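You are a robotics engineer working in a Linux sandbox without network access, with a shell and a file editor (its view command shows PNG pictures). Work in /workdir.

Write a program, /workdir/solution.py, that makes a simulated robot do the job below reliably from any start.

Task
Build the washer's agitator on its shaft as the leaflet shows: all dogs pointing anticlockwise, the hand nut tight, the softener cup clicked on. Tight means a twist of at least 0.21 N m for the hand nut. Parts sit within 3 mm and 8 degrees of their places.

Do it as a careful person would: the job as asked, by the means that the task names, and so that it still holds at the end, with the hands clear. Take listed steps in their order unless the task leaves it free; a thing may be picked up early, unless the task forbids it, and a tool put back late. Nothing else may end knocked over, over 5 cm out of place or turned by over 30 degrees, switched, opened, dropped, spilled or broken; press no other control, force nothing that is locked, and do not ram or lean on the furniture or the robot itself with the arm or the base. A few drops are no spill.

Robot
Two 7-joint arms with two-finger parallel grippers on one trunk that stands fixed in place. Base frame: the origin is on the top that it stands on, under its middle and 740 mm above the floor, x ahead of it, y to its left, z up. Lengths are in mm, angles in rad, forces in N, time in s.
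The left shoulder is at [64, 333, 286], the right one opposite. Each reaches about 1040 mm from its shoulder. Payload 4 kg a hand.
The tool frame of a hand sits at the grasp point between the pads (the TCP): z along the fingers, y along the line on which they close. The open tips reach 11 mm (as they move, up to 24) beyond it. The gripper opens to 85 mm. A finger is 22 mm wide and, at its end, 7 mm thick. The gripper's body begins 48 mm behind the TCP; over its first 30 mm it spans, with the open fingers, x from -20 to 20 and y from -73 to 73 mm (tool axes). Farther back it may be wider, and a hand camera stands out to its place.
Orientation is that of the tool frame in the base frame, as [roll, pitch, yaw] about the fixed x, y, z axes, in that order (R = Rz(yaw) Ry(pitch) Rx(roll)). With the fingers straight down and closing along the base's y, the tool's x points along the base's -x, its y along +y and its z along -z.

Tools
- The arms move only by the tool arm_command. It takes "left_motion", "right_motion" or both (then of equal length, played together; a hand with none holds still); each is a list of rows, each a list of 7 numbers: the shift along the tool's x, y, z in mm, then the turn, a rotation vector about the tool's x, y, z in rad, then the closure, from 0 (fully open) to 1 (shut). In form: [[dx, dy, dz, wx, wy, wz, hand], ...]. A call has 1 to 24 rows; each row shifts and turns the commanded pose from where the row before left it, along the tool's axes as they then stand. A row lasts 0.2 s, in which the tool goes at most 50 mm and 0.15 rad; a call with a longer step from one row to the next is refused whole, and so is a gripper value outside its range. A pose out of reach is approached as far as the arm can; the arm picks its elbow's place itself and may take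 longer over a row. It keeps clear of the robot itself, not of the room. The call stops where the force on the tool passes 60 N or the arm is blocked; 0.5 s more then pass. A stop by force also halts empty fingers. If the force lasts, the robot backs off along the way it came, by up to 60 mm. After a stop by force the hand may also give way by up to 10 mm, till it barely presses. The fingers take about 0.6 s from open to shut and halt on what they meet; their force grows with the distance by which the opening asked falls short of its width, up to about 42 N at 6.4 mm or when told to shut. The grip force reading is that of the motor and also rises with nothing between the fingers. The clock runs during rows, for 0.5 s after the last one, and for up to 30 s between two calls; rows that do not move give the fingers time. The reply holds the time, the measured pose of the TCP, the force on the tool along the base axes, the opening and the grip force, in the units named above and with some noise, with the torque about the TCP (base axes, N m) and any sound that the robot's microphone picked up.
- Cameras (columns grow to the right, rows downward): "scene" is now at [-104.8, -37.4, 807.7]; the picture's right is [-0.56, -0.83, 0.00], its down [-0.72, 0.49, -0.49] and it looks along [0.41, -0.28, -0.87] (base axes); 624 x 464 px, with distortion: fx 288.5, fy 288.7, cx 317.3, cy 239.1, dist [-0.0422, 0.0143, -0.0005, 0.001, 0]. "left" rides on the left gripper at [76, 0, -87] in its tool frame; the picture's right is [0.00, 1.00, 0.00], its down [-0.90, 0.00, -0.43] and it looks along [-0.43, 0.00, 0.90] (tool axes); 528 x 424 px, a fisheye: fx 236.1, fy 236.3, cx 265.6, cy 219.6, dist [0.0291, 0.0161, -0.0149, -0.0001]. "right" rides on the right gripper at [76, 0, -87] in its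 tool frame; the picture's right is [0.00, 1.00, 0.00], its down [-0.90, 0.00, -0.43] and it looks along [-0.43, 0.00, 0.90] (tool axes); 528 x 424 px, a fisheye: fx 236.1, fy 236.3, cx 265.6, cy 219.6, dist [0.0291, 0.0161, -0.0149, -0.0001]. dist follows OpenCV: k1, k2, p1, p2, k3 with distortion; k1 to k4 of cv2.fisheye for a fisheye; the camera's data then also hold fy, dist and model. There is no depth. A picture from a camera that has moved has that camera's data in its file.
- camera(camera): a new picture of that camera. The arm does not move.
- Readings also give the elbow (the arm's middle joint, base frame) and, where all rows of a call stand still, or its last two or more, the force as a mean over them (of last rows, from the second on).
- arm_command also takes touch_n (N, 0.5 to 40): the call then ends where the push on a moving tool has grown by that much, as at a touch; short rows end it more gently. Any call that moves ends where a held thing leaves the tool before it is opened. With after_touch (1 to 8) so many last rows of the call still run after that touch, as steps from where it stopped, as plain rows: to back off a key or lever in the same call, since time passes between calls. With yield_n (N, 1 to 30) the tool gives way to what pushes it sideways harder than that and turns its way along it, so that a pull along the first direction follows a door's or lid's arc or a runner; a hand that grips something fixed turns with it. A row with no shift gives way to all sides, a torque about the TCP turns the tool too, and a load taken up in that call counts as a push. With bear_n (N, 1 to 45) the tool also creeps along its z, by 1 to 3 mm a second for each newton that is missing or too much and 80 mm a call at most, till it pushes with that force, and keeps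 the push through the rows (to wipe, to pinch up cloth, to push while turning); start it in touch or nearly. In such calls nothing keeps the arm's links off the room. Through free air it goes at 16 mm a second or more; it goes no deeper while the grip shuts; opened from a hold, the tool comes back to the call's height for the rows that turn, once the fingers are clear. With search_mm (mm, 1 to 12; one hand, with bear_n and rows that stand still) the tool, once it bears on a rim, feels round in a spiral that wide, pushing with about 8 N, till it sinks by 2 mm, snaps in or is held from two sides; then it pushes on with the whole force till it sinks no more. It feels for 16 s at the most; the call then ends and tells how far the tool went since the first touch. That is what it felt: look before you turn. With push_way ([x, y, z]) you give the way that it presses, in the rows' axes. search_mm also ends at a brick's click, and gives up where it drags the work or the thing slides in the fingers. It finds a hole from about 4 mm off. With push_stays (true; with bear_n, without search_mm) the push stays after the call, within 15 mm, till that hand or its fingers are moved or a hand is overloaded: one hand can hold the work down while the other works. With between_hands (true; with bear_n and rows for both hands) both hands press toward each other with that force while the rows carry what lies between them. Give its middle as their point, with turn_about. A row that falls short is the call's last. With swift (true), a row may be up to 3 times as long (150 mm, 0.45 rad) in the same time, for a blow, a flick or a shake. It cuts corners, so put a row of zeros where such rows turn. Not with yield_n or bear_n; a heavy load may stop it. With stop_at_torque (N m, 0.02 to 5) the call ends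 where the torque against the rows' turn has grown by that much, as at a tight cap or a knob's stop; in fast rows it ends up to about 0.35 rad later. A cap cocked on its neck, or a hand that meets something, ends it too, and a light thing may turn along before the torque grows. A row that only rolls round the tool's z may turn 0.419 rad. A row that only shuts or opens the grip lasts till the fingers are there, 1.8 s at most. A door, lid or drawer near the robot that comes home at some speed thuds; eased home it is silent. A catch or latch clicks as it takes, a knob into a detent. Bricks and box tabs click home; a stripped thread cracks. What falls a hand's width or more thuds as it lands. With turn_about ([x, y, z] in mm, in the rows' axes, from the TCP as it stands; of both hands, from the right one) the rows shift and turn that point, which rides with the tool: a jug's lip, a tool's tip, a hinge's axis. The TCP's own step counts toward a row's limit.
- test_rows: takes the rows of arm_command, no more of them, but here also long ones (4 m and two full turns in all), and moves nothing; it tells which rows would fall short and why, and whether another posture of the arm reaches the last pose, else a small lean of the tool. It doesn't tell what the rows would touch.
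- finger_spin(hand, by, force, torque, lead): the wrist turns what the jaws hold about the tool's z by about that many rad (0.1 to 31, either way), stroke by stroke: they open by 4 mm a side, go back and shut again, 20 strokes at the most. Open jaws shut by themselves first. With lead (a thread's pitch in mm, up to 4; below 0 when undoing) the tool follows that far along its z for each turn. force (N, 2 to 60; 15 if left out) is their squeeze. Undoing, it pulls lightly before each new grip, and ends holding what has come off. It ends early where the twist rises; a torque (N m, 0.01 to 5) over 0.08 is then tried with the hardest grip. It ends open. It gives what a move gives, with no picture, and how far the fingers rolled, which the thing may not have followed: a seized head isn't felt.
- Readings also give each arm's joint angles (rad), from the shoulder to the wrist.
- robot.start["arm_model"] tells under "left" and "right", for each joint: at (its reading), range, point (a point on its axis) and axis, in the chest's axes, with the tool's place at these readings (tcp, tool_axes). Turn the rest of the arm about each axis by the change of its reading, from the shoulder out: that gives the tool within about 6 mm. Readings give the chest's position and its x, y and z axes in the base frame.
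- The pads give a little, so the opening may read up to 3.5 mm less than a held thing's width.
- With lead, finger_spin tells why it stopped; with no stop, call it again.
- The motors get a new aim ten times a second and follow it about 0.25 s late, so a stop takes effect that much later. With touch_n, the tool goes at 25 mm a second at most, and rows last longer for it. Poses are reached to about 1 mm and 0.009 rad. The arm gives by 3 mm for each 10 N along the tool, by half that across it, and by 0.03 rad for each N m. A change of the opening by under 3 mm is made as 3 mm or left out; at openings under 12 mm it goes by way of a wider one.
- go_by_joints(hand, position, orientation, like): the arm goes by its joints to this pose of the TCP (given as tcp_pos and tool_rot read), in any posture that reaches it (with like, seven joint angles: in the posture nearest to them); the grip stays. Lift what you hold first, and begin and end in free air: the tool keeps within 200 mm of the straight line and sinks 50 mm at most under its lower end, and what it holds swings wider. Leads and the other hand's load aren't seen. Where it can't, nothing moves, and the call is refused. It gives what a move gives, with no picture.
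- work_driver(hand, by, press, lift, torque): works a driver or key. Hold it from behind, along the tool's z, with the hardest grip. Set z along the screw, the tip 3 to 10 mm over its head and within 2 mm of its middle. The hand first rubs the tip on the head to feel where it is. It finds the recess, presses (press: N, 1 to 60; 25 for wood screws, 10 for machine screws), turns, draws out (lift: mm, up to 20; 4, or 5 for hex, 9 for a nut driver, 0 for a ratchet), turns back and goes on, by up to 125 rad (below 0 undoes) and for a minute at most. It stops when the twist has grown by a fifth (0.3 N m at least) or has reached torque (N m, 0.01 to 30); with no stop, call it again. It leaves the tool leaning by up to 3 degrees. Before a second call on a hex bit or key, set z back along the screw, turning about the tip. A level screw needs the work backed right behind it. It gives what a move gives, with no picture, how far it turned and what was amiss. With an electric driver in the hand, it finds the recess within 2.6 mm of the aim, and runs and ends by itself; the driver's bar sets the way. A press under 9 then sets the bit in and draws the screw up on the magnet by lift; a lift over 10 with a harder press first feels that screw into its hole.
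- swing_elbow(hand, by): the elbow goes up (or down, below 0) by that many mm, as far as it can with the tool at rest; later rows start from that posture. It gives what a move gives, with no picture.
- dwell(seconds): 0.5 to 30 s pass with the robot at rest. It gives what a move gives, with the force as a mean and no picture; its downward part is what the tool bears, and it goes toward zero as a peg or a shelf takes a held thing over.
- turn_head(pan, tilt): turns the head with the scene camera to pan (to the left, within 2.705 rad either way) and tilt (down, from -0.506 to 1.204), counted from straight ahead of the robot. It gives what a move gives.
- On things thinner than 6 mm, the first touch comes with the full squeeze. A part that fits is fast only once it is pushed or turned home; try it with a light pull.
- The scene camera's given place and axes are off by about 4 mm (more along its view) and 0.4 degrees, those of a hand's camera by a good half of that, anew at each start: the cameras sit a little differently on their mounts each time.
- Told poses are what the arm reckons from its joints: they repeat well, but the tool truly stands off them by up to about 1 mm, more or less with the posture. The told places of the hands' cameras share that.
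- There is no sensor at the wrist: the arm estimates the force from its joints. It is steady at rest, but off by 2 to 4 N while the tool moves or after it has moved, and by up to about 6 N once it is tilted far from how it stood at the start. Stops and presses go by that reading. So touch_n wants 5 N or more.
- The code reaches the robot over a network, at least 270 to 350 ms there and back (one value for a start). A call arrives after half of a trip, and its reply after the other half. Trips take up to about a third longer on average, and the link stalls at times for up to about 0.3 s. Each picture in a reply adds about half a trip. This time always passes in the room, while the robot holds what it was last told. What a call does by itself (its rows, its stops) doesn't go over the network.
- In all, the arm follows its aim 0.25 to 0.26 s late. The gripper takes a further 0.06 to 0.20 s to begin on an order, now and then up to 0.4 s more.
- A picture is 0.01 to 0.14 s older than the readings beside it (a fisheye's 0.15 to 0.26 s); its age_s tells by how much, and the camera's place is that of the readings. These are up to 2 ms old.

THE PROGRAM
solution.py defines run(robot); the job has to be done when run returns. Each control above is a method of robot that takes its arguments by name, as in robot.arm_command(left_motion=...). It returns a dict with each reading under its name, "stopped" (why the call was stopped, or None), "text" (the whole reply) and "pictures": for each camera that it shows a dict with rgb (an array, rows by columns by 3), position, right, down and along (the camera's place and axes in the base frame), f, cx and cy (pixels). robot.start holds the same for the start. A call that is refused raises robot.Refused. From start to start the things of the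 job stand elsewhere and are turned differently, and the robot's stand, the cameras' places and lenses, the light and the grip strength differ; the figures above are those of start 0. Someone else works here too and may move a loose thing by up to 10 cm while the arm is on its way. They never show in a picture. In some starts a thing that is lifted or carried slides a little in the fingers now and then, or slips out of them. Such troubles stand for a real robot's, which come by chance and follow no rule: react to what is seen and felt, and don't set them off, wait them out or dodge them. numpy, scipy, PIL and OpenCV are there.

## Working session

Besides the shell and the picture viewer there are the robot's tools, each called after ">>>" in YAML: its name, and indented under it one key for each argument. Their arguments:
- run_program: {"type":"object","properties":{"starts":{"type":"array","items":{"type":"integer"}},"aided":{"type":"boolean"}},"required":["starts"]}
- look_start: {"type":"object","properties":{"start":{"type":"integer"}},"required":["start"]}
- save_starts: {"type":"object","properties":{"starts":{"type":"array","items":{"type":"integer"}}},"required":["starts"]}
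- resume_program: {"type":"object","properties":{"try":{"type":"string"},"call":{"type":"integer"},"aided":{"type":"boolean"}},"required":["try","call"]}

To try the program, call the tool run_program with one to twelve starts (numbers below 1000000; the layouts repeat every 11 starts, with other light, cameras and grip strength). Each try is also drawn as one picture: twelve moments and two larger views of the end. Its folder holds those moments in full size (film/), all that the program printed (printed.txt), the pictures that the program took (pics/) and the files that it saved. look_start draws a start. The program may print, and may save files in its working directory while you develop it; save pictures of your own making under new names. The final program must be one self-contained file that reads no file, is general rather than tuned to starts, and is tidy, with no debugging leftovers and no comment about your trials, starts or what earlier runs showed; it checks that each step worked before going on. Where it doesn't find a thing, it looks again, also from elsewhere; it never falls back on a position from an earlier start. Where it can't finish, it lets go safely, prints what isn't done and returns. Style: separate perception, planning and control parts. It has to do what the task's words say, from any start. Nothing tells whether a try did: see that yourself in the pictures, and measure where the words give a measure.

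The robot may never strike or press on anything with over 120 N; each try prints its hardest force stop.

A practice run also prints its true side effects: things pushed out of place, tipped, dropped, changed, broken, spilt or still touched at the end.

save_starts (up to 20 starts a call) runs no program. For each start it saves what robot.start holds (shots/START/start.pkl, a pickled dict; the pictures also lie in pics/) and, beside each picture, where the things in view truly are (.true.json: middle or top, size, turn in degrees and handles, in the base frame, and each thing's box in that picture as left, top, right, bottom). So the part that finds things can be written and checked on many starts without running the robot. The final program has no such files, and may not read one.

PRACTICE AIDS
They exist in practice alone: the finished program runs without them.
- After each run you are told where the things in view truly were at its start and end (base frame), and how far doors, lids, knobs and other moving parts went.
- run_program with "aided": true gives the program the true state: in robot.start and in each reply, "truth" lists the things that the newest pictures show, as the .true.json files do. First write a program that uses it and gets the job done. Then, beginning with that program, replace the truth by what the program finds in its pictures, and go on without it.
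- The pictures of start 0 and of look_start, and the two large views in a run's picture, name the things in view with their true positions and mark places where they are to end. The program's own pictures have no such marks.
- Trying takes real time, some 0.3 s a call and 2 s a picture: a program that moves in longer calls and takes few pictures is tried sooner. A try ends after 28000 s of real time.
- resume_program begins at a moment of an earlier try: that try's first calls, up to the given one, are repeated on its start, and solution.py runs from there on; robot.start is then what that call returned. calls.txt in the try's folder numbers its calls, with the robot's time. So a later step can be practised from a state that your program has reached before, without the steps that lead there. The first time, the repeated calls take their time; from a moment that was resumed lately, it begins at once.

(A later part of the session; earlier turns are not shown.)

```bash
cd /workdir; cat src/3_perception.py
```

```text
# ======================================================================================================
# Perception
# ======================================================================================================

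TABLE_AREA = (-30, 560, -900, 600)     # x and y limits of the search for parts
MAP_STEP = 2.5
EDGE_CONTRAST = 5.0


class Lens:
    """A fisheye camera's pose and its mapping of points to pixels."""

    def __init__(self, picture, pose):
        self.picture, self.pose = picture, pose
        self.eye = pose[:3, 3]

    def project(self, points):
        picture = self.picture
        x, y, z = np.moveaxis((points - self.eye) @ self.pose[:3, :3], -1, 0)
        off_axis = np.maximum(np.hypot(x, y), 1e-9)
        angle = np.arctan2(off_axis, z)
        k, a2 = picture["dist"], np.minimum(angle, 1.2) ** 2
        scale = angle * (1 + a2 * (k[0] + a2 * (k[1] + a2 * (k[2] + a2 * k[3])))) / off_axis
        return np.stack([picture["cx"] + picture["f"] * x * scale, picture["cy"] + picture["fy"] * y * scale], -1)

    def remounted(self, change):
        return Lens(self.picture, self.pose @ pose_of(change[:3], change[3:6]))


def sample(image, pixels):
    pixels = pixels.astype(np.float32)
    return cv2.remap(image, pixels[..., 0], pixels[..., 1], cv2.INTER_LINEAR)


def table_grid(z, step=MAP_STEP):
    x, y = np.meshgrid(np.arange(*TABLE_AREA[:2], step), np.arange(*TABLE_AREA[2:], step))
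    return np.stack([x, y, np.full_like(x, z)], -1).astype(np.float32)


class View:
    """One picture, with the lens that took it and the pixels in which the hand is not in the way."""

    def __init__(self, picture, tool, mount, width, gains=None):
        self.lens, self.tool = Lens(picture, tool @ mount), tool
        raw = np.asarray(picture["rgb"], np.float32)
        self.free = np.zeros(raw.shape[:2], np.uint8)
        self.free[4:-4, 4:-4] = 1
        rows, columns = np.indices(self.free.shape)
        self.free[np.hypot(columns - picture["cx"], rows - picture["cy"]) > 1.1 * picture["f"]] = 0
        self.free &= 1 - self.covered([apply(tool, block) for block in hand_blocks(width)], 2)
        self.gains = gains
        if gains is None:
            grey = self.table_colour(raw)
            self.gains = grey.mean() / grey
        self.rgb = raw * self.gains.astype(np.float32)

    def covered(self, blocks, margin=0):
        """Mask of the pixels that show any of the convex blocks."""
        mask = np.zeros_like(self.free)
        shares = np.linspace(0, 1, 13)[:, None, None]
        for corners in blocks:
            points = (corners + shares * (np.roll(corners, len(corners) // 2, axis=0) - corners)).reshape(-1, 3)
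            points = points[(points - self.lens.eye) @ self.lens.pose[:3, 2] > 0]
            if len(points):
                cv2.fillConvexPoly(mask, cv2.convexHull(self.lens.project(points).round().astype(np.int32)), 1)
        return cv2.dilate(mask, np.ones((2 * margin + 1,) * 2, np.uint8))

    def table_colour(self, rgb):
        """The commonest near-grey colour where the table top lies."""
        grid = table_grid(0, 10.0)
        pixels = self.lens.project(grid[(grid[..., 0] > -100) & (grid[..., 0] < 380)])[None]
        colours = np.log(sample(rgb, pixels)[sample(self.free, pixels) > 0] + 4)
        grey = np.full(3, np.median(colours[:, 1]))
        for window in (0.2, 0.12, 0.07, 0.05):
            off = colours - grey
            near = (np.abs(off[:, ::2] - off[:, 1:2]).max(1) < window) & (np.abs(off[:, 1]) < 0.2 + 2 * window)
            if near.sum() > 20:
                grey = np.median(colours[near], 0)
        return np.exp(grey)

    def colour_maps(self):
        """How much each pixel looks like each colour, from 0 to 1."""
        logs = np.log((cv2.GaussianBlur(self.rgb, (0, 0), 0.7) + 4) / self.table_colour(self.rgb))
        light = logs[..., 1].astype(np.float32)
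        red, blue = logs[..., 0] - light, logs[..., 2] - light
        warmth = red - blue
        level = np.clip(light * 80 + 128, 0, 255).astype(np.uint8)
        around = (cv2.medianBlur(level, 2 * int(30 * 240 / max(self.lens.eye[2], 150)) + 11) - 128.0) / 80

        def rise(value, start, end):
            return np.clip((value - start) / (end - start), 0, 1).astype(np.float32)

        plain = rise(np.abs(warmth - 0.05), 0.33, 0.2) * rise(np.abs(red + blue), 0.45, 0.3)
        plate = rise(warmth, -0.12, -0.26)
        return {"orange": rise(warmth, 0.2, 0.5) * rise(red, 0.13, 0.28),
                "green": rise(-red - blue, 0.25, 0.55) * rise(red, -0.05, -0.2),
                "blue": rise(warmth, -0.3, -0.55),
                "plate": plate,
                "tan": rise(warmth, 0.08, 0.2) * rise(light, 0.0, 0.18) * rise(red, 0.3, 0.2),
                "white": plain * rise(light, 0.02, 0.25),
                "dark": plain * rise(light - np.minimum(around, 0.1), -0.08, -0.35),
                "top": np.maximum(rise(np.abs(warmth), 0.2, 0.12) * rise(np.abs(light + 0.15), 0.6, 0.4), plate)}


class Trace:
    """The edges of a shape that a view can see at a pose: their pixels and outward normals."""

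    def __init__(self, view, shape, pose, lens=None, blockers=()):
        lens = lens or view.lens
        seen = shape.seen_from(apply(inverse(pose), lens.eye))
        for solid, place in blockers:
            to_solid = inverse(place)
            seen = seen[~solid.crossed(apply(to_solid, lens.eye), apply(to_solid @ pose, shape.points[seen]))[1]]
        self.possible = max(len(seen), 1)
        if len(seen):
            seen = seen[sample(view.free, lens.project(apply(pose, shape.points[seen]))[None])[0] > 0]
        self.view, self.points, self.contrast = view, shape.points[seen], shape.contrast[seen]
        self.pixels = lens.project(apply(pose, self.points))
        along = lens.project(apply(pose, self.points + 0.2 * shape.tangents[seen])) - self.pixels
        outward = lens.project(apply(pose, self.points + 0.2 * shape.outward[seen])) - self.pixels
        self.along = along / np.maximum(np.linalg.norm(along, axis=1, keepdims=True), 1e-9)
        self.normals = self.along[:, ::-1] * (1, -1)
        self.normals *= np.sign((self.normals * outward).sum(1))[:, None]

    def __len__(self):
        return len(self.points)

    def steps(self, pixels, half=1.0):
        """The expected kind of contrast across each edge, at several pixels for each."""
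        across = half * self.normals[:, None]
        change = sample(self.view.rgb, pixels - across) - sample(self.view.rgb, pixels + across)
        return np.einsum("nsk,nk->ns", change, self.contrast)

    def match(self, span):
        """Each edge's distance along its normal to the step in the picture; nan where there is none."""
        if not len(self):
            return np.zeros(0)
        offsets = np.arange(-span - 0.5, span + 0.51, 0.25)
        line = self.pixels[:, None] + offsets[:, None] * self.normals[:, None]
        steps = sum(self.steps(line + k * self.along[:, None]) for k in (-0.8, 0, 0.8)) / 3
        steps = cv2.GaussianBlur(steps, (9, 1), 1.5, borderType=cv2.BORDER_REPLICATE)
        before, here, after = steps[:, :-2], steps[:, 1:-1], steps[:, 2:]
        peaks = (here >= before) & (here > after) & (here > EDGE_CONTRAST)
        best = np.argmax(peaks * here * np.exp(-0.5 * (offsets[1:-1] / span) ** 2), axis=1)
        pick = np.arange(len(best)), best
        fine = 0.125 * (after - before)[pick] / np.maximum((2 * here - before - after)[pick], 1e-6)
        return np.where(peaks[pick], offsets[best + 1] + fine, np.nan)

    def support(self, within=0.9):
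        """The share of the edges that the picture shows where they should be."""
        return float((np.abs(self.match(2.0)) < within).sum() / max(len(self), 0.5 * self.possible))

    def evidence(self):
        """The count of the edges that are found, each less for being off, less those that are not."""
        offsets = np.nan_to_num(self.match(2.0), nan=2.0)
        return float((2 * np.exp(-(offsets / 0.8) ** 2) - 0.7).sum())


def align(layout, spreads, spans=(4, 2.5, 1.5), blockers=()):
    """The parameters with which layout(parameters), a list of (view, lens, shape, pose), fits the pictures.

    spreads are the parameters' likely sizes; one of zero is held.
    """
    spreads = np.array(spreads, float)
    loose = np.flatnonzero(spreads)
    values = np.zeros(len(spreads))
    for span in spans:
        targets = []
        for view, lens, shape, pose in layout(values):
            trace = Trace(view, shape, pose, lens, blockers)
            offsets = trace.match(span)
            found = ~np.isnan(offsets)
            pixels = trace.pixels + offsets[:, None] * trace.normals
            targets.append((trace.points[found], pixels[found], trace.normals[found]))

        def misses(trial):
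            return np.concatenate([((lens.project(apply(pose, points)) - pixels) * normals).sum(1)
                                   for (_, lens, _, pose), (points, pixels, normals) in zip(layout(trial), targets)])

        miss = misses(values)
        slopes = np.stack([(misses(values + 0.01 * spreads * (np.arange(len(values)) == i)) - miss) * 100
                           for i in loose], 1)
        so_far, step = values[loose] / spreads[loose], np.zeros(len(loose))
        for scale in np.geomspace(span / 2, max(0.3, span / 6), 6):
            weighted = slopes.T / (1 + ((miss + slopes @ step) / scale) ** 2)
            step = np.linalg.solve(weighted @ slopes + np.eye(len(loose)), -weighted @ miss - so_far)
        values[loose] += step * spreads[loose]
    return values


def refine(views, shape, pose, spreads, spans=(3, 2, 1.5), blockers=()):
    """The pose near the given one that fits the views, and its mean support."""
    about = pose_of(pose[:3, 3])
    change = align(lambda values: [(view, view.lens, shape, nudged(pose, values, about)) for view in views],
                   spreads, spans, blockers)
    pose = nudged(pose, change, about)
    return pose, float(np.mean([Trace(view, shape, pose, blockers=blockers).support() for view in views]))


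def scan(view, shape, poses, reach, blockers=()):
    """Tries each pose at level shifts up to reach; gives (score, pose) for each, the best first."""
    results = []
    for pose in poses:
        trace = Trace(view, shape, pose, blockers=blockers)
        if len(trace) < 8:
            continue
        places = apply(pose, trace.points)
        per_mm = np.stack([view.lens.project(places + axis) - trace.pixels for axis in np.eye(3)[:2]], 1)
        count = int(np.clip(reach * np.abs(per_mm).max((1, 2)).mean() / 1.3, 2, 14))
        shifts = (np.indices((2 * count + 1,) * 2).reshape(2, -1).T - count) * reach / count
        steps = trace.steps(trace.pixels[:, None] + shifts @ per_mm, 1.5)
        scores = np.tanh(np.maximum(steps, -5) / 25).sum(0) / max(len(trace), 0.5 * trace.possible)
        results.append((float(scores.max()), shifted(pose, (*shifts[scores.argmax()], 0))))
    return sorted(results, key=lambda result: -result[0])


def on_table(pose):
    return upright(*pose[:2, 3], 0, yaw_of(pose))


def yaw_choices(part):
    return {0: [0.0], 4: np.arange(10) * TURN / 40, 1: np.arange(24) * TURN / 24}[part.symmetry]


def fit_standing(view, part, pose, spans=(3, 2, 1.5)):
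    """The part upright on the table near a pose. Height and tilt are left a little loose, for the arm's own errors."""
    pose, support = refine([view], part.shape, pose, (4, 4, 1, 0.01, 0.01, 0.2 if part.symmetry else 0), spans)
    return Thing(part, on_table(pose), support)


def locate(view, part, middle, reach):
    """The part standing on the table with its middle within reach of the given place, or None."""
    poses = [upright(*middle[:2], 0, yaw) @ pose_of(-part.middle * (1, 1, 0)) for yaw in yaw_choices(part)]
    things = [fit_standing(view, part, pose) for _, pose in scan(view, part.shape, poses, reach)[:2]]
    return max(things, key=lambda thing: thing.merit, default=None)


def spots(view, colour, ground, usable, spot, count):
    """Places on the table where a spot of the colour lies on bare top, the clearest first."""
    inner, outer, z = spot
    grid = table_grid(z, MAP_STEP * (2 if outer > 45 else 1))
    step = grid[0, 1, 0] - grid[0, 0, 0]
    pixels = view.lens.project(grid)
    sight = view.lens.eye - grid
    usable = sample(usable.astype(np.float32), pixels) * (sight[..., 2] > 0.55 * np.linalg.norm(sight, axis=-1))
    size = int((1.3 * outer + 18) / step)
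    distance = np.hypot(*(np.indices((2 * size + 1,) * 2) - size)) * step
    inside = (distance >= inner) & (distance <= outer)
    outside = (distance > 1.15 * outer + 8) & (distance < size * step) | (distance < inner - 10)

    def mean(image, where):
        kernel = where.astype(np.float32) / where.sum()
        return cv2.filter2D(image * usable, -1, kernel) / np.maximum(cv2.filter2D(usable, -1, kernel), 0.6)

    colour = sample(colour, pixels)
    score = (mean(colour, inside) - mean(colour, outside)) * (mean(sample(ground, pixels), outside) > 0.25)
    found = []
    while len(found) < count and score.max() > 0.22:
        row, column = np.unravel_index(score.argmax(), score.shape)
        found.append(grid[row, column].astype(float))
        cv2.circle(score, (int(column), int(row)), int(max(outer, 18) / step), 0, -1)
    return found


def colour_share(view, colour, thing):
    """How much of the colour the picture has just inside the thing's outline."""
    trace = Trace(view, thing.part.shape, thing.pose)
    inside = (trace.pixels - trace.normals)[trace.contrast @ thing.part.shape.contrast[0] > 0.9]
    return float(sample(colour, inside[None]).mean()) if len(inside) else 0.0


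def find_parts(view, wanted, known_blocks):
    """The loose parts of the wanted kinds that the view shows; known_blocks are left out of the search."""
    maps = view.colour_maps()
    usable = view.free & (1 - view.covered(known_blocks, 1))
    found = []
    for part in sorted(set(wanted), key=lambda part: -part.height * part.radius):
        count, mine = wanted.count(part), []
        for middle in spots(view, maps[part.colour], maps["top"], usable, part.spot, count + 4):
            thing = locate(view, part, middle, 6 + 0.3 * part.height)
            if thing and thing.merit > part.least_merit and colour_share(view, maps[part.colour], thing) > 0.3:
                mine.append(thing)
        for thing in sorted(mine, key=lambda thing: -thing.merit):
            if count and not any(thing.overlaps(other) for other in found):
                found.append(thing)
                usable = usable & (1 - view.covered(thing.blocks()))
                count -= 1
    return found


def find_plate(view):
    """The pose of the plate under the shaft and its support, or None."""
    maps = view.colour_maps()
    results = []
    for middle in spots(view, maps["plate"], maps["top"], view.free, (0, PLATE_HALF, PLATE_TOP), 2):
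        poses = [upright(*middle[:2], 0, yaw) for yaw in np.arange(-45, 45, 3) * DEG]
        for _, pose in scan(view, PLATE, poses, 30)[:1]:
            pose, support = refine([view], PLATE, pose, (8, 8, 5, 0.007, 0.007, 0.05), spans=(8, 6, 4, 2))
            results.append((on_table(pose), support))
    return max(results, key=lambda result: result[1], default=None)


def calibrate(views, plate):
    """From views of the plate and down the shaft: the camera's error on its mount and the shaft's pose."""
    plate_about = pose_of(plate[:3, 3])

    def layout(values, with_shaft):
        place = nudged(plate, (*values[6:8], 0, 0, 0, values[8]), plate_about)
        items = [(view, view.lens.remounted(values), PLATE, place) for view in views]
        return items + [(view, lens, SHAFT, shifted(place, (*values[9:11], 0))) for view, lens, _, _ in items
                        if with_shaft and apart(lens.pose, place) < 90]

    spreads = (3, 3, 4, 0.006, 0.006, 0.006, 5, 5, 0.02)
    rough = np.r_[align(lambda values: layout(values, False), spreads, (6, 4, 2.5)), 0, 0]
    values = rough + align(lambda values: layout(rough + values, True), (*spreads, 1.5, 1.5), (3, 2, 1.5))
    items = layout(values, True)
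    support = np.median([Trace(view, shape, pose, lens).support() for view, lens, shape, pose in items])
    return pose_of(values[:3], values[3:6]), items[-1][3], float(support)


def fit_on_table(view, thing, reach):
    """A closer fit of a part that should stand near where it was seen, or None if it does not."""
    part = thing.part
    fits = [fit_standing(view, part, thing.pose, (4, 2.5, 1.5))]
    if fits[0].merit < 0.85:
        fits.append(locate(view, part, thing.middle, reach))
    best = max(filter(None, fits), key=lambda fit: fit.merit)
    return best if best.merit > 0.5 else None


def fit_in_hand(view, part, grip):
    """The grip of a held part that has plainly slid down or turned between the pads, or else None."""
    held = view.tool @ grip
    spreads = 0.4, 0.4, 2, 0, 0, 0.12 if part.symmetry else 0
    fits = [refine([view], part.shape, held @ upright(0, 0, -drop, turn * DEG), spreads)
            for drop in range(0, 13, 3) for turn in ((0, -14, 14) if part.symmetry else (0,))]
    pose, support = max(fits, key=lambda fit: fit[1])
    turned = np.linalg.norm(turn_between(held, pose)) > (6 if part is DOG else 3) * DEG
    moved = turned or held[2, 3] - pose[2, 3] > 2.5
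    if moved and support > max(0.45, Trace(view, part.shape, held).support() + 0.1):
        return inverse(view.tool) @ pose
    return None


def fit_on_shaft(views, part, seats, mounted):
    """The part as it sits at one of its seats or has stuck above it, or None."""
    blockers = [(solid, thing.pose) for thing in mounted if thing.part is not AUGER
                for solid in thing.part.shape.solids]
    turns = np.arange(-45, 45, 10) * DEG if part.symmetry else [0]
    poses = [seat @ upright(0, 0, height, turn) for seat in seats for turn in turns
             for height in np.arange(0, part.entry - part.seat + 3, 3.0)]
    spreads = 0.7, 0.7, 2, 0, 0, 0.1 if part.symmetry else 0
    shape = part.face or part.shape
    guesses = [*seats, *(pose for view in views for _, pose in scan(view, shape, poses, 1.0, blockers)[:3])]
    fits = [Thing(part, *refine(views, shape, pose, spreads, blockers=blockers)) for pose in guesses]
    colour = views[-1].colour_maps()[part.colour]
    fits = [fit for fit in fits if fit.merit > 0.55 and colour_share(views[-1], colour, fit) > 0.12]
    return max(fits, key=lambda fit: fit.merit - 0.002 * fit.pose[2, 3], default=None)


def colour_heart(views, part, place, known):
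    """The point near a place that has the part's colour in all views and is in no known thing, or None."""
    step = max(4.0, part.radius / 5)
    across, heights = np.arange(-70, 71, step), np.arange(0, SHAFT_TOP, step)
    grid = np.stack(np.meshgrid(place[0] + across, place[1] + across, heights, indexing="ij"), -1)
    points = grid.reshape(len(across), -1, 3)
    colour = np.min([sample(view.colour_maps()[part.colour] * view.free, view.lens.project(points))
                     for view in views], 0).ravel()
    for thing in known:
        for solid in thing.part.bulk if thing.part.colour == part.colour else ():
            colour[solid.gaps(apply(inverse(thing.pose), points.reshape(-1, 3))) < 8] = 0
    colour = ndimage.gaussian_filter(colour.reshape(grid.shape[:3]), 0.4 * part.radius / step, mode="constant")
    return grid[np.unravel_index(colour.argmax(), colour.shape)] if colour.max() > 0.04 else None


def meeting_point(eyes, points):
    """The point nearest to the lines from each eye through its point."""
    ways = [(point - eye) / np.linalg.norm(point - eye) for eye, point in zip(eyes, points)]
    across = [1.001 * np.eye(3) - np.outer(way, way) for way in ways]
    return np.linalg.solve(sum(across), sum(each @ point for each, point in zip(across, points)))


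def sweep_attitudes(views, part, heart):
    """Poses of the part near a point, any way up, that agree with the views; the best first."""
    guesses = []
    for tip in np.arange(0, {DOG: 360, RING: 91}.get(part, 181), 30) * DEG:
        for yaw in np.arange(0, 360, 15) * DEG if part.symmetry or abs(math.sin(tip)) > 0.1 else [0]:
            pose = upright(*heart, yaw) @ pose_of(rotvec=(0, tip, 0)) @ pose_of(-part.middle)
            found = [(view.lens.eye, *best) for view in views
                     for best in scan(view, part.shape, [pose], 4 + 0.3 * part.radius)]
            if len(found) > 1:
                eyes, scores, poses = zip(*found)
                middle = meeting_point(eyes, [apply(each, part.middle) for each in poses])
                guesses.append((sum(scores), shifted(pose, middle - heart)))
    return [pose for _, pose in sorted(guesses, key=lambda guess: -guess[0])]


def laid_flat(thing):
    """The nearest pose in which the thing would rest on the table or on the plate."""
    faces = thing.part.resting_faces @ thing.pose[:3, :3].T
    face = faces[faces[:, 2].argmin()]
    turn = np.cross(UP, face) / np.sinc(math.acos(min(-face[2], 1)) / math.pi)
    pose = nudged(thing.pose, (0, 0, 0, *turn), pose_of(thing.middle))
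    bottom = Thing(thing.part, pose).bottom
    return raised(pose, PLATE_TOP * (bottom > PLATE_TOP / 2) - bottom)


def fit_in_views(views, part, pose, spreads):
    """The evidence for the best fit of the part near a pose, and that fit."""
    about = pose_of(apply(pose, part.middle))
    change = align(lambda values: [(view, view.lens, part.shape, nudged(pose, values, about)) for view in views],
                   spreads, (3, 2, 1.5))
    pose = nudged(pose, change, about)
    traces = [Trace(view, part.shape, pose) for view in views]
    return sum(trace.evidence() for trace in traces), Thing(part, pose, np.median([t.support() for t in traces]))


def find_fallen(views, part, place, others, guesses=()):
    """The part near a place, whichever way up it lies, or None. To rest flat counts as likelier than to lean."""
    heart = colour_heart(views, part, place, others)
    if heart is None:
        return None
    fits = []
    for pose in [*guesses, *sweep_attitudes(views, part, heart)[:20]]:
        evidence, leaning = fit_in_views(views, part, pose, (3, 3, 3, 0.2, 0.2, 0.2))
        flat = Thing(part, laid_flat(leaning))
        if leaning.bottom > -2.5 and np.abs(np.vstack(flat.blocks()) - np.vstack(leaning.blocks())).max() > 4:
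            fits.append((0.75 * evidence, leaning))
        evidence, flat = fit_in_views(views, part, flat.pose, (3, 3, 0.3, 0, 0, 0.2))
        fits.append((evidence, Thing(part, laid_flat(flat), flat.merit)))
    fits = [fit for fit in fits if fit[0] > 20 * len(views) and fit[1].merit > 0.55]
    FITS[:] = sorted(fits, key=lambda fit: -fit[0])
    return max(fits, key=lambda fit: fit[0], default=(0, None))[1]


FITS = []


class Bench:
    """What is known of the table: the shaft, the loose parts and the mounted ones."""

    def __init__(self):
        self.shaft = None
        self.loose, self.mounted = [], []
        self.places_seen = []

    @property
    def due(self):
        return list(LEAFLET_ORDER[len(self.mounted):])

    @property
    def missing(self):
        return [part for part in set(self.due) if len(self.known(part)) < self.due.count(part)]

    @property
    def table(self):
        """Points that are known to lie on the table."""
        return np.vstack([apply(self.shaft, PLATE.points), *self.places_seen])

    def pins(self):
        return [self.shaft @ upright(0, 0, 0, k * TURN / 4) @ pose_of((PIN_CIRCLE, 0, 0)) for k in range(4)]

    def free_pins(self):
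        return [pin for pin in self.pins() if all(apart(pin, thing.pose) > 10 for thing in self.mounted)]

    def forget(self, thing):
        self.loose = [other for other in self.loose if other is not thing]

    def standing_blocks(self):
        blocks = ROBOT_BLOCKS + [apply(self.shaft, cylinder(9, 0, SHAFT_TOP, 8).corners)]
        return blocks + [block for thing in self.mounted for block in thing.blocks()]

    def blocks(self, but=None):
        plate = apply(self.shaft, Prism(square(PLATE_HALF), 0, PLATE_TOP).corners)
        loose = [block for thing in self.loose if thing is not but for block in thing.blocks()]
        return self.standing_blocks() + [plate] + loose

    def in_sight(self, view, thing):
        """Whether nothing known stands between the camera and the thing's place."""
        trace = Trace(view, thing.part.shape, thing.pose)
        if len(trace) < 0.7 * trace.possible:
            return False
        hidden = view.covered([block for block in self.blocks(but=thing) if block[:, 2].max() > PLATE_TOP])
        return sample(hidden, trace.pixels[None]).mean() < 0.3

    def known(self, part):
        return [thing for thing in self.loose if thing.part is part]

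    def colour_spots(self, view, part):
        """Places at which the view shows the part's colour on nothing that is known."""
        maps = view.colour_maps()
        blocks = self.standing_blocks() + [block for thing in self.loose for block in thing.blocks()]
        found = spots(view, maps[part.colour], maps["top"], view.free & (1 - view.covered(blocks, 1)), part.spot, 6)
        table = cv2.convexHull(self.table[:, :2].astype(np.float32))
        return [place for place in found if cv2.pointPolygonTest(table, tuple(place[:2]), True) > -120][:2]

    def examine(self, views, part, place):
        """Puts what close views show of a part at a place instead of what was known; gives the part or None."""
        known = [thing for thing in self.known(part) if np.hypot(*(thing.middle - place)[:2]) < 20]
        if len(views) < 2:
            return known[0] if known else None
        self.loose = [thing for thing in self.loose if thing not in known]
        thing = find_fallen(views, part, place, self.loose + self.mounted, [thing.pose for thing in known])
        if thing:
            self.loose = [other for other in self.loose
                          if other.part.colour != part.colour or not other.overlaps(thing)] + [thing]
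        return thing

    def confirm(self, view, thing, trusted):
        """A part that is seen near where it was and the same way up, or None. Only a trusted view corrects its pose."""
        self.forget(thing)
        for _, pose in scan(view, thing.part.shape, [thing.pose], 8):
            fit = fit_in_views([view], thing.part, pose, (3, 3, 0, 0, 0, 0.2))[1]
            note("confirmed?", fit.middle.round(1), round(fit.merit, 2), trusted)
            if fit.merit > thing.part.least_merit:
                self.loose.append(fit if trusted else thing)
                return self.loose[-1]
        return None

    def update(self, view):
        """Takes in the loose parts that the view shows and forgets those that have gone."""
        sightings = find_parts(view, self.due, self.standing_blocks())
        for thing in [thing for thing in self.loose if self.in_sight(view, thing)]:
            fit = fit_on_table(view, thing, 10)
            if fit is None:
                self.loose.remove(thing)
            elif fit.merit > thing.part.least_merit:
                sightings.append(fit)
        for thing in sightings:
            thing.seen_from = float(np.linalg.norm(thing.middle - view.lens.eye))
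            rivals = [other for other in self.loose if thing.overlaps(other)]
            if all(thing.credit > other.credit for other in rivals):
                self.loose = [other for other in self.loose if other not in rivals] + [thing]
                self.places_seen += [thing.middle] * (thing.merit > 0.8)
```

```bash
cd /workdir; cat src/4_planning.py src/5_control.py
```

```text
# ======================================================================================================
# Planning
# ======================================================================================================

BUILDER, HELPER = "right", "left"       # the one arm mounts every part; the other fetches what it can't reach
TRAVEL_HEIGHTS = (320.0, 260.0, 200.0)  # of an empty hand on its way; the highest that is in reach
CARRY_HEIGHT, CARRY_MARGIN = 35.0, 15.0  # a load's least distance from the table and from things on it
SWING_RADIUS = 245.0                    # the least distance from the arm's foot at which the hand swings round it
LOOK_HEIGHT = 100.0                     # of the hand over its grasp when it takes the last look
STEEPEST_LEANS = -67 * DEG, 30 * DEG    # beyond them the hand's collar or its camera meets the table
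SLIGHT_LEAN = 36 * DEG                  # beyond it the hand leans sideways only, and gets there by the joints
LOWEST_UPPER_ARM = 1.27                 # from upright; any lower, it would meet the agitator
LEAST_CLEARANCE, GOOD_CLEARANCE = 1.2, 8.0
HEIGHT_TOLERANCE, DOG_TOLERANCE = 3.5, 6 * DEG


class Linkage:
    """An arm's joints. Its plain posture has the elbow up, in the upright plane through shoulder and wrist."""

    def __init__(self, start, side):
        model = start["arm_model"][side]
        chest = pose_from_axes(start["chest position"], start["chest axes"])
        self.zero, self.limits = np.array(model["at"]), np.array(model["range"])
        self.points, self.axes = apply(chest, model["point"]), np.array(model["axis"]) @ chest[:3, :3].T
        self.tool = chest @ pose_from_axes(model["tcp"], model["tool_axes"])
        self.foot = self.points[0] * (1, 1, 0)

    def bearing(self, position):
        return math.atan2(position[1] - self.foot[1], position[0] - self.foot[0])

    def forward(self, angles):
        """The tool's pose and how it changes with each joint."""
        chain, points, axes = np.eye(4), [], []
        for point, axis, turn in zip(self.points, self.axes, angles - self.zero):
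            points.append(apply(chain, point))
            axes.append(chain[:3, :3] @ axis)
            chain = chain @ pose_of(point, axis * turn) @ pose_of(-point)
        tool = chain @ self.tool
        return tool, np.hstack([np.cross(axes, tool[:3, 3] - points) / 300, axes]).T

    def posture(self, pose):
        """The joint angles of the plain posture for a tool pose, or None if it is out of reach."""
        sense, bearing = np.sign(self.axes[0, 2]), self.bearing(apply(pose, (0, 0, -WRIST)))
        angles = np.array([sense * bearing, 0.3, 0, 1.6, 0, 1.25, sense * wrap(yaw_of(pose) - bearing)])
        for _ in range(25):
            tool, slopes = self.forward(angles)
            miss = np.r_[(pose[:3, 3] - tool[:3, 3]) / 300, tool[:3, :3] @ turn_between(tool, pose)]
            if np.linalg.norm(miss) < 1e-3:
                inside = (angles > self.limits[:, 0] + 0.06) & (angles < self.limits[:, 1] - 0.06)
                return angles if inside.all() and angles[1] < LOWEST_UPPER_ARM and angles[3] > 0.3 else None
            slopes[:, 2] = 0
            step = slopes.T @ np.linalg.solve(slopes @ slopes.T + 1e-4 * np.eye(6), miss)
            angles = angles + step * min(1.0, 0.4 / np.abs(step).max())
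        return None

    def sweep(self, start, goal):
        """The tool's poses while the joints go evenly from one pose's posture to another's; None if there is none."""
        ends = [self.posture(pose) for pose in (start, goal)]
        if any(end is None for end in ends):
            return None
        return [self.forward(angles)[0] for angles in np.linspace(*ends, 12)]

    def overhead(self, pose):
        """The pose over the given one to which an empty hand travels, or None."""
        poses = (raised(pose, height - pose[2, 3]) for height in TRAVEL_HEIGHTS)
        return next((pose for pose in poses if self.posture(pose) is not None), None)


@functools.lru_cache(maxsize=None)
def hand_points(width):
    """Points on the outside of the fingers, the palm, the camera and the wrist, in the tool frame."""
    blocks = hand_blocks(width) + [Prism(rectangle(40, 100, -24, 24), -125, -68).corners,
                                   cylinder(52, -130, -80, 12).corners, cylinder(50, -WRIST - 50, -130, 8).corners]
    points = [corners[:, None] + share * (corners - corners[:, None]) for corners in blocks for share in (0.25, 0.5)]
    return np.unique(np.vstack([each.reshape(-1, 3) for each in points]).round(1), axis=0)


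class Obstacle:
    """The upright convex column in which a block stands."""

    def __init__(self, corners):
        self.outline = cv2.convexHull(corners[:, :2].astype(np.float32))[:, 0].astype(float)
        self.walls = side_normals(self.outline)[:, :2]
        self.offsets = (self.walls * self.outline).sum(1)
        self.top = corners[:, 2].max()

    def level_gaps(self, points):
        return (points[:, :2] @ self.walls.T - self.offsets).max(1)

    def gaps(self, points):
        return np.maximum(self.level_gaps(points), points[:, 2] - self.top)


def clearance(points, obstacles):
    return min((float(obstacle.gaps(points).min()) for obstacle in obstacles), default=math.inf)


@dataclass(eq=False)
class Grasp:
    thing: Thing
    side: str
    tool: np.ndarray
    pinch: Pinch
    opening: float
    cost: float
    for_mounting: bool      # or else only to set the part down in a better place

    def like(self, other):
        return (self.side == other.side and np.linalg.norm(self.tool[:3, 3] - other.tool[:3, 3]) < 5
                and np.linalg.norm(turn_between(self.tool, other.tool)) < 0.3)


def mounting_holds(thing):
    """(tool pose, pinch, cost) for the ways to hold an upright part so that it can go on the shaft."""
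    part = thing.part
    headings = yaw_of(thing.pose) + np.array([90, 270]) * DEG if part is DOG else np.arange(0, 360, 15) * DEG
    for heading, (rank, tips), across in itertools.product(headings, enumerate(part.tips), {part.rim, -part.rim}):
        tool = tool_down(thing.pose[:3, 3] + UP * tips, heading) @ pose_of((0, across, -finger_reach(part.width)))
        yield tool, part.pinches[0], 4 * rank


def righting_lean(grip, pinch, lean):
    """From a lean, the one that brings a held part nearest to its new underside, and the tilt that is then left."""
    if pinch.underside is None:
        return lean, 0.0
    under = grip[:3, :3] @ pinch.underside
    lean = wrap(math.atan2(under[0], under[2]) + 110 * DEG) - 110 * DEG
    limited = float(np.clip(lean, *STEEPEST_LEANS))
    return limited, abs(lean - limited)


def pinch_headings(thing, pinch):
    """The headings in which the pads close level on a pinch."""
    if pinch.line is None and abs(thing.pose[2, 2]) > math.cos(12 * DEG):
        return np.arange(0, 360, 30) * DEG
    line = np.cross(thing.pose[:3, 2], UP) if pinch.line is None else thing.pose[:3, :3] @ pinch.line
    return math.atan2(line[1], line[0]) + np.array([90, 270] if abs(line[2]) < math.sin(pinch.slant) else []) * DEG


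def rough_pinches(thing):
    """Pinches across a small part in any level direction; it may swivel as the pads close."""
    to_part = inverse(thing.pose)
    for line in map(direction, np.arange(0, 180, 15) * DEG):
        extent = (np.vstack(thing.blocks()) - thing.middle) @ line
        point, width = thing.middle + line * (extent.min() + extent.max()) / 2, round(np.ptp(extent))
        if width < 70:
            yield Pinch(apply(to_part, point), width, to_part[:3, :3] @ line, underside=None, cost=60, give=0.6 * width)


def moving_holds(thing, pinches):
    """(tool pose, pinch, cost) for the ways to hold a part, however it lies, so as to set it down upright.

    On a low part the finger tips brush the table.
    """
    part, floor = thing.part, thing.bottom - 1.5
    for pinch in pinches:
        point, reach = apply(thing.pose, pinch.point), finger_reach(pinch.width)
        hand = hand_points(pinch.width + 4)
        fingers = hand[hand[:, 2] > -20]
        for heading, lean, slide, across, deepest in itertools.product(
                pinch_headings(thing, pinch), np.array([0, 10, 20, 30, -20, -35]) * DEG, (0, 4, 8, -4, -8),
                {part.rim, -part.rim}, (9, 5)):
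            tool = tool_down(point, heading, lean) @ pose_of((slide, across, deepest - reach))
            depth = deepest - max(floor - apply(tool, fingers)[:, 2].min(), 0) / math.cos(lean)
            tool = tool @ pose_of((0, 0, depth - deepest))
            grip = inverse(tool) @ thing.pose
            behind, inner = apply(inverse(grip), (0, 0, -3000)), apply(inverse(grip), fingers)
            in_the_way = not part.rim and any(solid.crossed(behind, inner)[1].any() for solid in part.shape.solids)
            if depth < 3.5 or in_the_way:
                continue
            last_lean, tilt = righting_lean(grip, pinch, lean)
            last = tool_down((0, 0, 0), 0, last_lean)
            put = Thing(part, last @ grip)
            fall = put.bottom - min(put.bottom, apply(last, hand)[:, 2].min())
            awkwardness = 30 * max(tilt - 0.25, 0) + 10 * abs(lean) + 0.3 * abs(slide) + 1.5 * fall
            yield tool, pinch, pinch.cost + awkwardness - depth


def plan_grasps(thing, obstacles, linkages, mountable):
    """The grasps of a part that are clear and in reach, the best first."""
    obstacles = [obstacle for obstacle in obstacles
                 if obstacle.level_gaps(thing.middle[None])[0] < 300 and obstacle.top > thing.bottom + 1]
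    kinds = [(False, moving_holds(thing, pinches)) for pinches in (thing.part.pinches, rough_pinches(thing))]
    for for_mounting, holds in [(True, mounting_holds(thing))] * thing.standing + kinds:
        grasps, sides = [], (BUILDER,) if for_mounting else (BUILDER, HELPER)
        for tool, pinch, cost in holds:
            direct = for_mounting and mountable(inverse(tool) @ thing.pose)
            openings = min(pinch.width + thing.part.opening - thing.part.width, 85), pinch.width + 7
            for slack, opening in enumerate(openings):
                gap = clearance(apply(tool, hand_points(opening)), obstacles)
                for side in sides if gap > LEAST_CLEARANCE else ():
                    twist = abs(wrap(yaw_of(tool) - linkages[side].bearing(tool[:3, 3])))
                    extra = 2 * slack + twist + 1.5 * max(GOOD_CLEARANCE - gap, 0) + 8 * (side == HELPER)
                    grasps.append(Grasp(thing, side, tool, pinch, opening, cost + extra + 50 * (not direct), direct))
        for grasp in sorted(grasps, key=lambda grasp: grasp.cost):
            linkage = linkages[grasp.side]
            if linkage.posture(grasp.tool) is not None and linkage.overhead(grasp.tool) is not None:
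                yield grasp


def plan_stands(part, place, obstacles, linkage):
    """Three poses of the open hand from which the camera sees a part at a place closely and from different sides."""
    stands = []
    choices = (120, -30), (120, 70), (120, -80), (200, -30), (200, 100), (280, 0), (280, 150), (320, 60)
    for height, back in [choice for choice in choices if choice[0] > part.height + 90]:
        for twist in np.array([0, 70, -70, 35, -35, 105, -105, 140, -140]) * DEG:
            heading = linkage.bearing(place) + twist
            tool = tool_down((*place[:2], height) - back * direction(heading), heading)
            eye = apply(tool, CAMERA_PLACE)
            sight = eye + np.linspace(0, 0.8, 9)[:, None] * (place - eye)
            if (all(np.hypot(*(eye - apply(other, CAMERA_PLACE))[:2]) > 80 for other in stands) and len(stands) < 3
                    and clearance(apply(tool, hand_points(85)), obstacles) > 20 and clearance(sight, obstacles) > 0
                    and linkage.posture(tool) is not None and linkage.overhead(tool) is not None):
                stands.append(tool)
    return stands


def seat_choices(part, shaft, pins):
    """The poses that the part may have in the agitator, about the shaft's or a free pin's pose."""
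    if part is DOG:
        return [raised(pin, part.seat) for pin in pins]
    count = part.symmetry or 72
    return [shaft @ upright(0, 0, part.seat, k * TURN / count) for k in range(count)]


def plan_seat(grip, seats, linkage):
    """The seat that a part held with the grip reaches with the wrist least twisted, or None."""
    def twist(seat):
        return abs(wrap(yaw_of(seat @ inverse(grip)) - linkage.bearing(seat[:3, 3])))

    seat = min(seats, key=twist)
    return seat if twist(seat) < 135 * DEG else None


def nearest_seat(thing, seats):
    """The seat that a part on the shaft is to go to, turned like the part as far as its symmetry allows."""
    seat = min(seats, key=lambda seat: apart(seat, thing.pose))
    turn = wrap(yaw_of(thing.pose) - yaw_of(seat))
    return seat @ upright(0, 0, 0, turn - (wrap(turn, TURN / thing.part.symmetry) if thing.part.symmetry else 0))


def is_seated(thing, seat):
    swung = thing.part is DOG and abs(wrap(yaw_of(thing.pose) - yaw_of(seat))) > DOG_TOLERANCE
    return not swung and thing.pose[2, 3] - seat[2, 3] < HEIGHT_TOLERANCE


def plan_regrasp(thing, linkage):
    """The grasp in which to take hold of a part on the shaft."""
    bearing = linkage.bearing(thing.pose[:3, 3])
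    tool, pinch, _ = min(mounting_holds(thing), key=lambda hold: hold[2] + abs(wrap(yaw_of(hold[0]) - bearing)))
    return Grasp(thing, BUILDER, tool, pinch, pinch.width + (5 if thing.part is DOG else 10), 0, False)


def staging_pose(tool, linkage):
    """Where to begin the way in to a pose over the shaft: straight out from the shoulder."""
    offset = (tool[:3, 3] - linkage.foot) * (1, 1, 0)
    return shifted(tool, offset * max(SWING_RADIUS / np.linalg.norm(offset) - 1, 0))


def swing(start, goal, linkage, bulge):
    """Tool poses on an arc round the arm's foot; the way to a goal near the foot ends straight inward."""
    end = staging_pose(goal, linkage)
    bearings = [linkage.bearing(pose[:3, 3]) for pose in (start, end)]
    radii = [apart(pose, pose_of(linkage.foot)) for pose in (start, end)]
    twists = [wrap(yaw_of(pose) - bearing) for pose, bearing in zip((start, end), bearings)]
    sweep = bearings[1] - bearings[0]
    turn = sweep + twists[1] - twists[0]
    tipping = turn_between(upright(0, 0, 0, turn) @ start, end)
    length = math.hypot(sweep * max(radii), radii[1] - radii[0]) + abs(bulge)
    count = math.ceil(max(length / 20, abs(turn) / 0.13, np.linalg.norm(tipping) / 0.1, 1))
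    poses = []
    for share in np.linspace(0, 1, count + 1):
        radius = np.interp(share, (0, 1), radii) + bulge * math.sin(math.pi * share)
        pose = upright(0, 0, 0, share * turn) @ start @ pose_of(rotvec=share * tipping)
        pose[:3, 3] = linkage.foot + max(radius, min(*radii, SWING_RADIUS)) * direction(bearings[0] + share * sweep)
        poses.append(pose)
    return poses + steps_between(raised(end, -end[2, 3]), raised(goal, -goal[2, 3]), 20)


def plan_carry(start, goal, points, obstacles, proven_table, linkage):
    """A way from over start to over goal for the points of hand and load: low, and over the table.

    What is too tall to pass over can only be avoided.
    """
    low = [obstacle for obstacle in obstacles if obstacle.top < TRAVEL_HEIGHTS[0]]
    tall = [obstacle for obstacle in obstacles if obstacle not in low]
    ways = []
    for bulge in (0, -120, -60, 60, 120):
        poses, heights = swing(start, goal, linkage, bulge), []
        for pose in poses:
            placed = apply(pose, points)
            floors = [(obstacle.level_gaps(placed) < CARRY_MARGIN) * (obstacle.top + CARRY_MARGIN) for obstacle in low]
            heights.append((np.maximum(np.max(floors, 0), CARRY_HEIGHT) - placed[:, 2]).max())
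        heights = [max(heights[max(i - 1, 0):i + 2]) for i in range(len(poses))]
        poses = [raised(pose, height) for pose, height in zip(poses, heights)]
        places = np.array([pose[:3, 3] for pose in poses])
        hazard = places[:, 2] + 3 * np.maximum(proven_table.level_gaps(places) + 30, 0)
        hazard += [200 * max(10 - clearance(apply(pose, points), tall), 0) for pose in poses]
        ways.append((hazard[1:] @ np.linalg.norm(np.diff(places, axis=0), axis=1), poses))
    ways = [poses for _, poses in sorted(ways, key=lambda way: way[0])]
    return next((poses for poses in ways if all(linkage.posture(pose) is not None for pose in poses[::4])), ways[0])


def free_places(load, obstacles, proven_table, linkage, used):
    """Places to set a load down at, clear of everything and in the arm's reach; the best and unused first."""
    places, radius = table_grid(0, 20.0).reshape(-1, 3).astype(float), load.part.radius
    gaps = np.min([obstacle.gaps(places) for obstacle in obstacles], 0) - radius
    inside = -proven_table.level_gaps(places) - 0.5 * radius
    reach = np.linalg.norm(places - linkage.foot, axis=1)
    good = (inside > 0) & (gaps > 12) & (reach > 280) & (reach < 640) & (places[:, 0] > 150)
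    worth = np.minimum(gaps, 60) + np.minimum(inside, 120) - 0.08 * np.hypot(*(places - load.middle).T[:2])
    worth -= sum(60 * (np.hypot(*(places - place).T[:2]) < 40) for place in used)
    return places[good][np.argsort(-worth[good])]


def plan_set_down(part, grip, lean, places, obstacles, linkage):
    """The tool pose in which a hand that leans so puts a held part on one of the places, or None."""
    level = tool_down((0, 0, 0), 0, lean)
    put = Thing(part, level @ grip)
    level = shifted(level, (*-put.middle[:2], -put.bottom))
    twists = (1.3, -1.3, 1.7, -1.7, 0.9, -0.9, 2, -2) if abs(lean) > SLIGHT_LEAN else (1, 0)
    for place, twist in itertools.product(places, twists):
        tool = upright(*place, linkage.bearing(place) + twist) @ level
        wrist = tool @ pose_of((0, 0, -WRIST))
        if (wrist[0, 3] > 130 and apart(wrist, pose_of(linkage.foot)) > 270
                and clearance(apply(tool, hand_points(51)), obstacles) > 12
                and all(linkage.posture(raised(tool, height)) is not None for height in (0, TRAVEL_HEIGHTS[1]))):
            return tool
    return None


def leaning_height(tool, points, obstacles, linkage):
    """The least height at which the points of hand and load are clear while the hand leans over as in tool."""
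    for height in np.arange(100, TRAVEL_HEIGHTS[1], 40):
        poses = linkage.sweep(tool_down((*tool[:2, 3], height), yaw_of(tool)), raised(tool, height - tool[2, 3]))
        swept = poses and np.vstack([apply(pose, points) for pose in poses])
        if poses and min(swept[:, 2].min(), clearance(swept, obstacles)) > CARRY_HEIGHT:
            return height
    return TRAVEL_HEIGHTS[1]


# ======================================================================================================
# Control
# ======================================================================================================

TOUCH = 8.0
OPENINGS = (0, 8.9, 12.9, 17, 34.4, 51.1, 68.5, 85), (1, 0.9, 0.85, 0.8, 0.6, 0.4, 0.2, 0)


class Setback(Exception):
    """A step did not work; it may be tried again."""


class Arm:
    """One arm with its gripper and camera."""

    def __init__(self, robot, side):
        self.robot, self.side, self.reading = robot, side, robot.start
        self.linkage = Linkage(robot.start, side)
        self.aim = self.pose
        self.closure = float(np.interp(self.width, *OPENINGS))
        picture = robot.start["pictures"][side]
        camera = pose_from_axes(picture["position"], [picture[axis] for axis in ("right", "down", "along")])
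        self.mount, self.gains = inverse(self.pose) @ camera, None

    @property
    def pose(self):
        return pose_of(self.reading[f"{self.side}_tcp_pos"],
                       Rotation.from_euler("xyz", self.reading[f"{self.side}_tool_rot"]).as_rotvec())

    @property
    def width(self):
        return self.reading[f"{self.side}_grip_width"]

    @property
    def force(self):
        return np.array(self.reading[f"{self.side}_contact_force"])

    def call(self, control, **arguments):
        """Uses one of the robot's controls; tells whether it ran to its end."""
        try:
            self.reading = getattr(self.robot, control)(**arguments)
        except self.robot.Refused as refusal:
            raise Setback(f"{control} was refused: {refusal}") from refusal
        trace(self, {k: v for k, v in arguments.items() if k in ("touch_n", "bear_n")} if control == "arm_command" else control)
        return not self.reading["stopped"]

    def send(self, rows, **options):
        rows = [[*map(float, row), self.closure] for row in rows]
        return self.call("arm_command", **{f"{self.side}_motion": rows}, **options)

    def follow(self, path, step, **options):
        """Goes through the poses in straight lines; tells whether it got to the last without a stop."""
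        poses = [self.aim]
        for target in path:
            poses += steps_between(poses[-1], target, step)
        rows = [[*(inverse(a) @ b)[:3, 3], *turn_between(a, b)] for a, b in zip(poses, poses[1:])]
        if all(self.send(rows[i:i + 24], **options) for i in range(0, len(rows), 24)):
            self.aim = path[-1]
            return np.linalg.norm(self.pose[:3, 3] - self.aim[:3, 3]) < 8
        self.aim = self.pose
        if "left the tool" in self.reading["stopped"]:
            raise Setback("the part slipped out of the fingers")
        if "row's line" in self.reading["text"]:
            line = [pose for a, b in zip(poses, poses[1:]) for pose in steps_between(a, b, 0.2)]
            self.aim = min(line, key=lambda pose: np.linalg.norm(pose[:3, 3] - self.pose[:3, 3]))
        return False

    def move(self, target, step=45.0, **options):
        return self.follow([target], step, **options)

    def go(self, target, step=45.0):
        if not self.move(target, step):
            raise Setback("the arm did not get where it was sent")

    def lower(self, depth, step=4.0, touch=TOUCH):
        """Goes straight down till it touches; tells whether the way was free."""
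        return self.move(raised(self.aim, -depth), step, touch_n=touch)

    def rise_to(self, height, step=45.0):
        return self.move(raised(self.aim, max(height - self.aim[2, 3], 0)), step)

    def settle(self, target, point=(0, 0, 0), within=0.35):
        """In free air: brings a point that rides with the tool to where the target pose would have it."""
        for _ in range(6):
            miss = apply(target, point) - apply(self.pose, point)
            if np.hypot(*miss[:2]) < within and abs(miss[2]) < 2 * within:
                return
            if np.linalg.norm(miss) > 6 or np.linalg.norm(self.force) > 14:
                raise Setback("something is in the hand's way")
            self.go(shifted(self.aim, 0.8 * miss))

    def travel(self, target):
        """Goes by the joints to the target, in the plain posture."""
        posture = self.linkage.posture(target)
        if posture is None:
            raise Setback("a pose is out of reach")
        if not self.call("go_by_joints", hand=self.side, position=target[:3, 3].tolist(), like=posture.tolist(),
                         orientation=Rotation.from_matrix(target[:3, :3]).as_euler("xyz").tolist()):
            self.aim = self.pose
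            raise Setback("the arm was stopped on its way")
        self.aim = target

    def set_opening(self, width):
        self.closure = float(np.interp(width, *OPENINGS))
        self.send([np.zeros(6)] * 2)

    def press(self, force, seconds, **options):
        """Pushes along the fingers with a steady force."""
        self.send([np.zeros(6)] * round(seconds / 0.2), bear_n=force, **options)
        self.aim = shifted(self.aim, self.pose[:3, 3] - self.aim[:3, 3])

    def spin(self, angle, torque):
        """Screws down what is between the fingers; gives how far they rolled and whether the torque was reached."""
        self.call("finger_spin", hand=self.side, by=angle, force=20, torque=torque, lead=THREAD_PITCH)
        self.aim, self.closure = self.pose, float(np.interp(self.width, *OPENINGS))
        return self.reading.get("fingers rolled", 0.0), "torque" in (self.reading["stopped"] or "")

    def look(self):
        self.reading = self.robot.dwell(seconds=0.5)
        picture = self.robot.camera(camera=self.side)["pictures"][self.side]
        view = View(picture, self.pose, self.mount, self.width, self.gains)
        trace_look(self, view)
        self.gains = view.gains
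        return view
```

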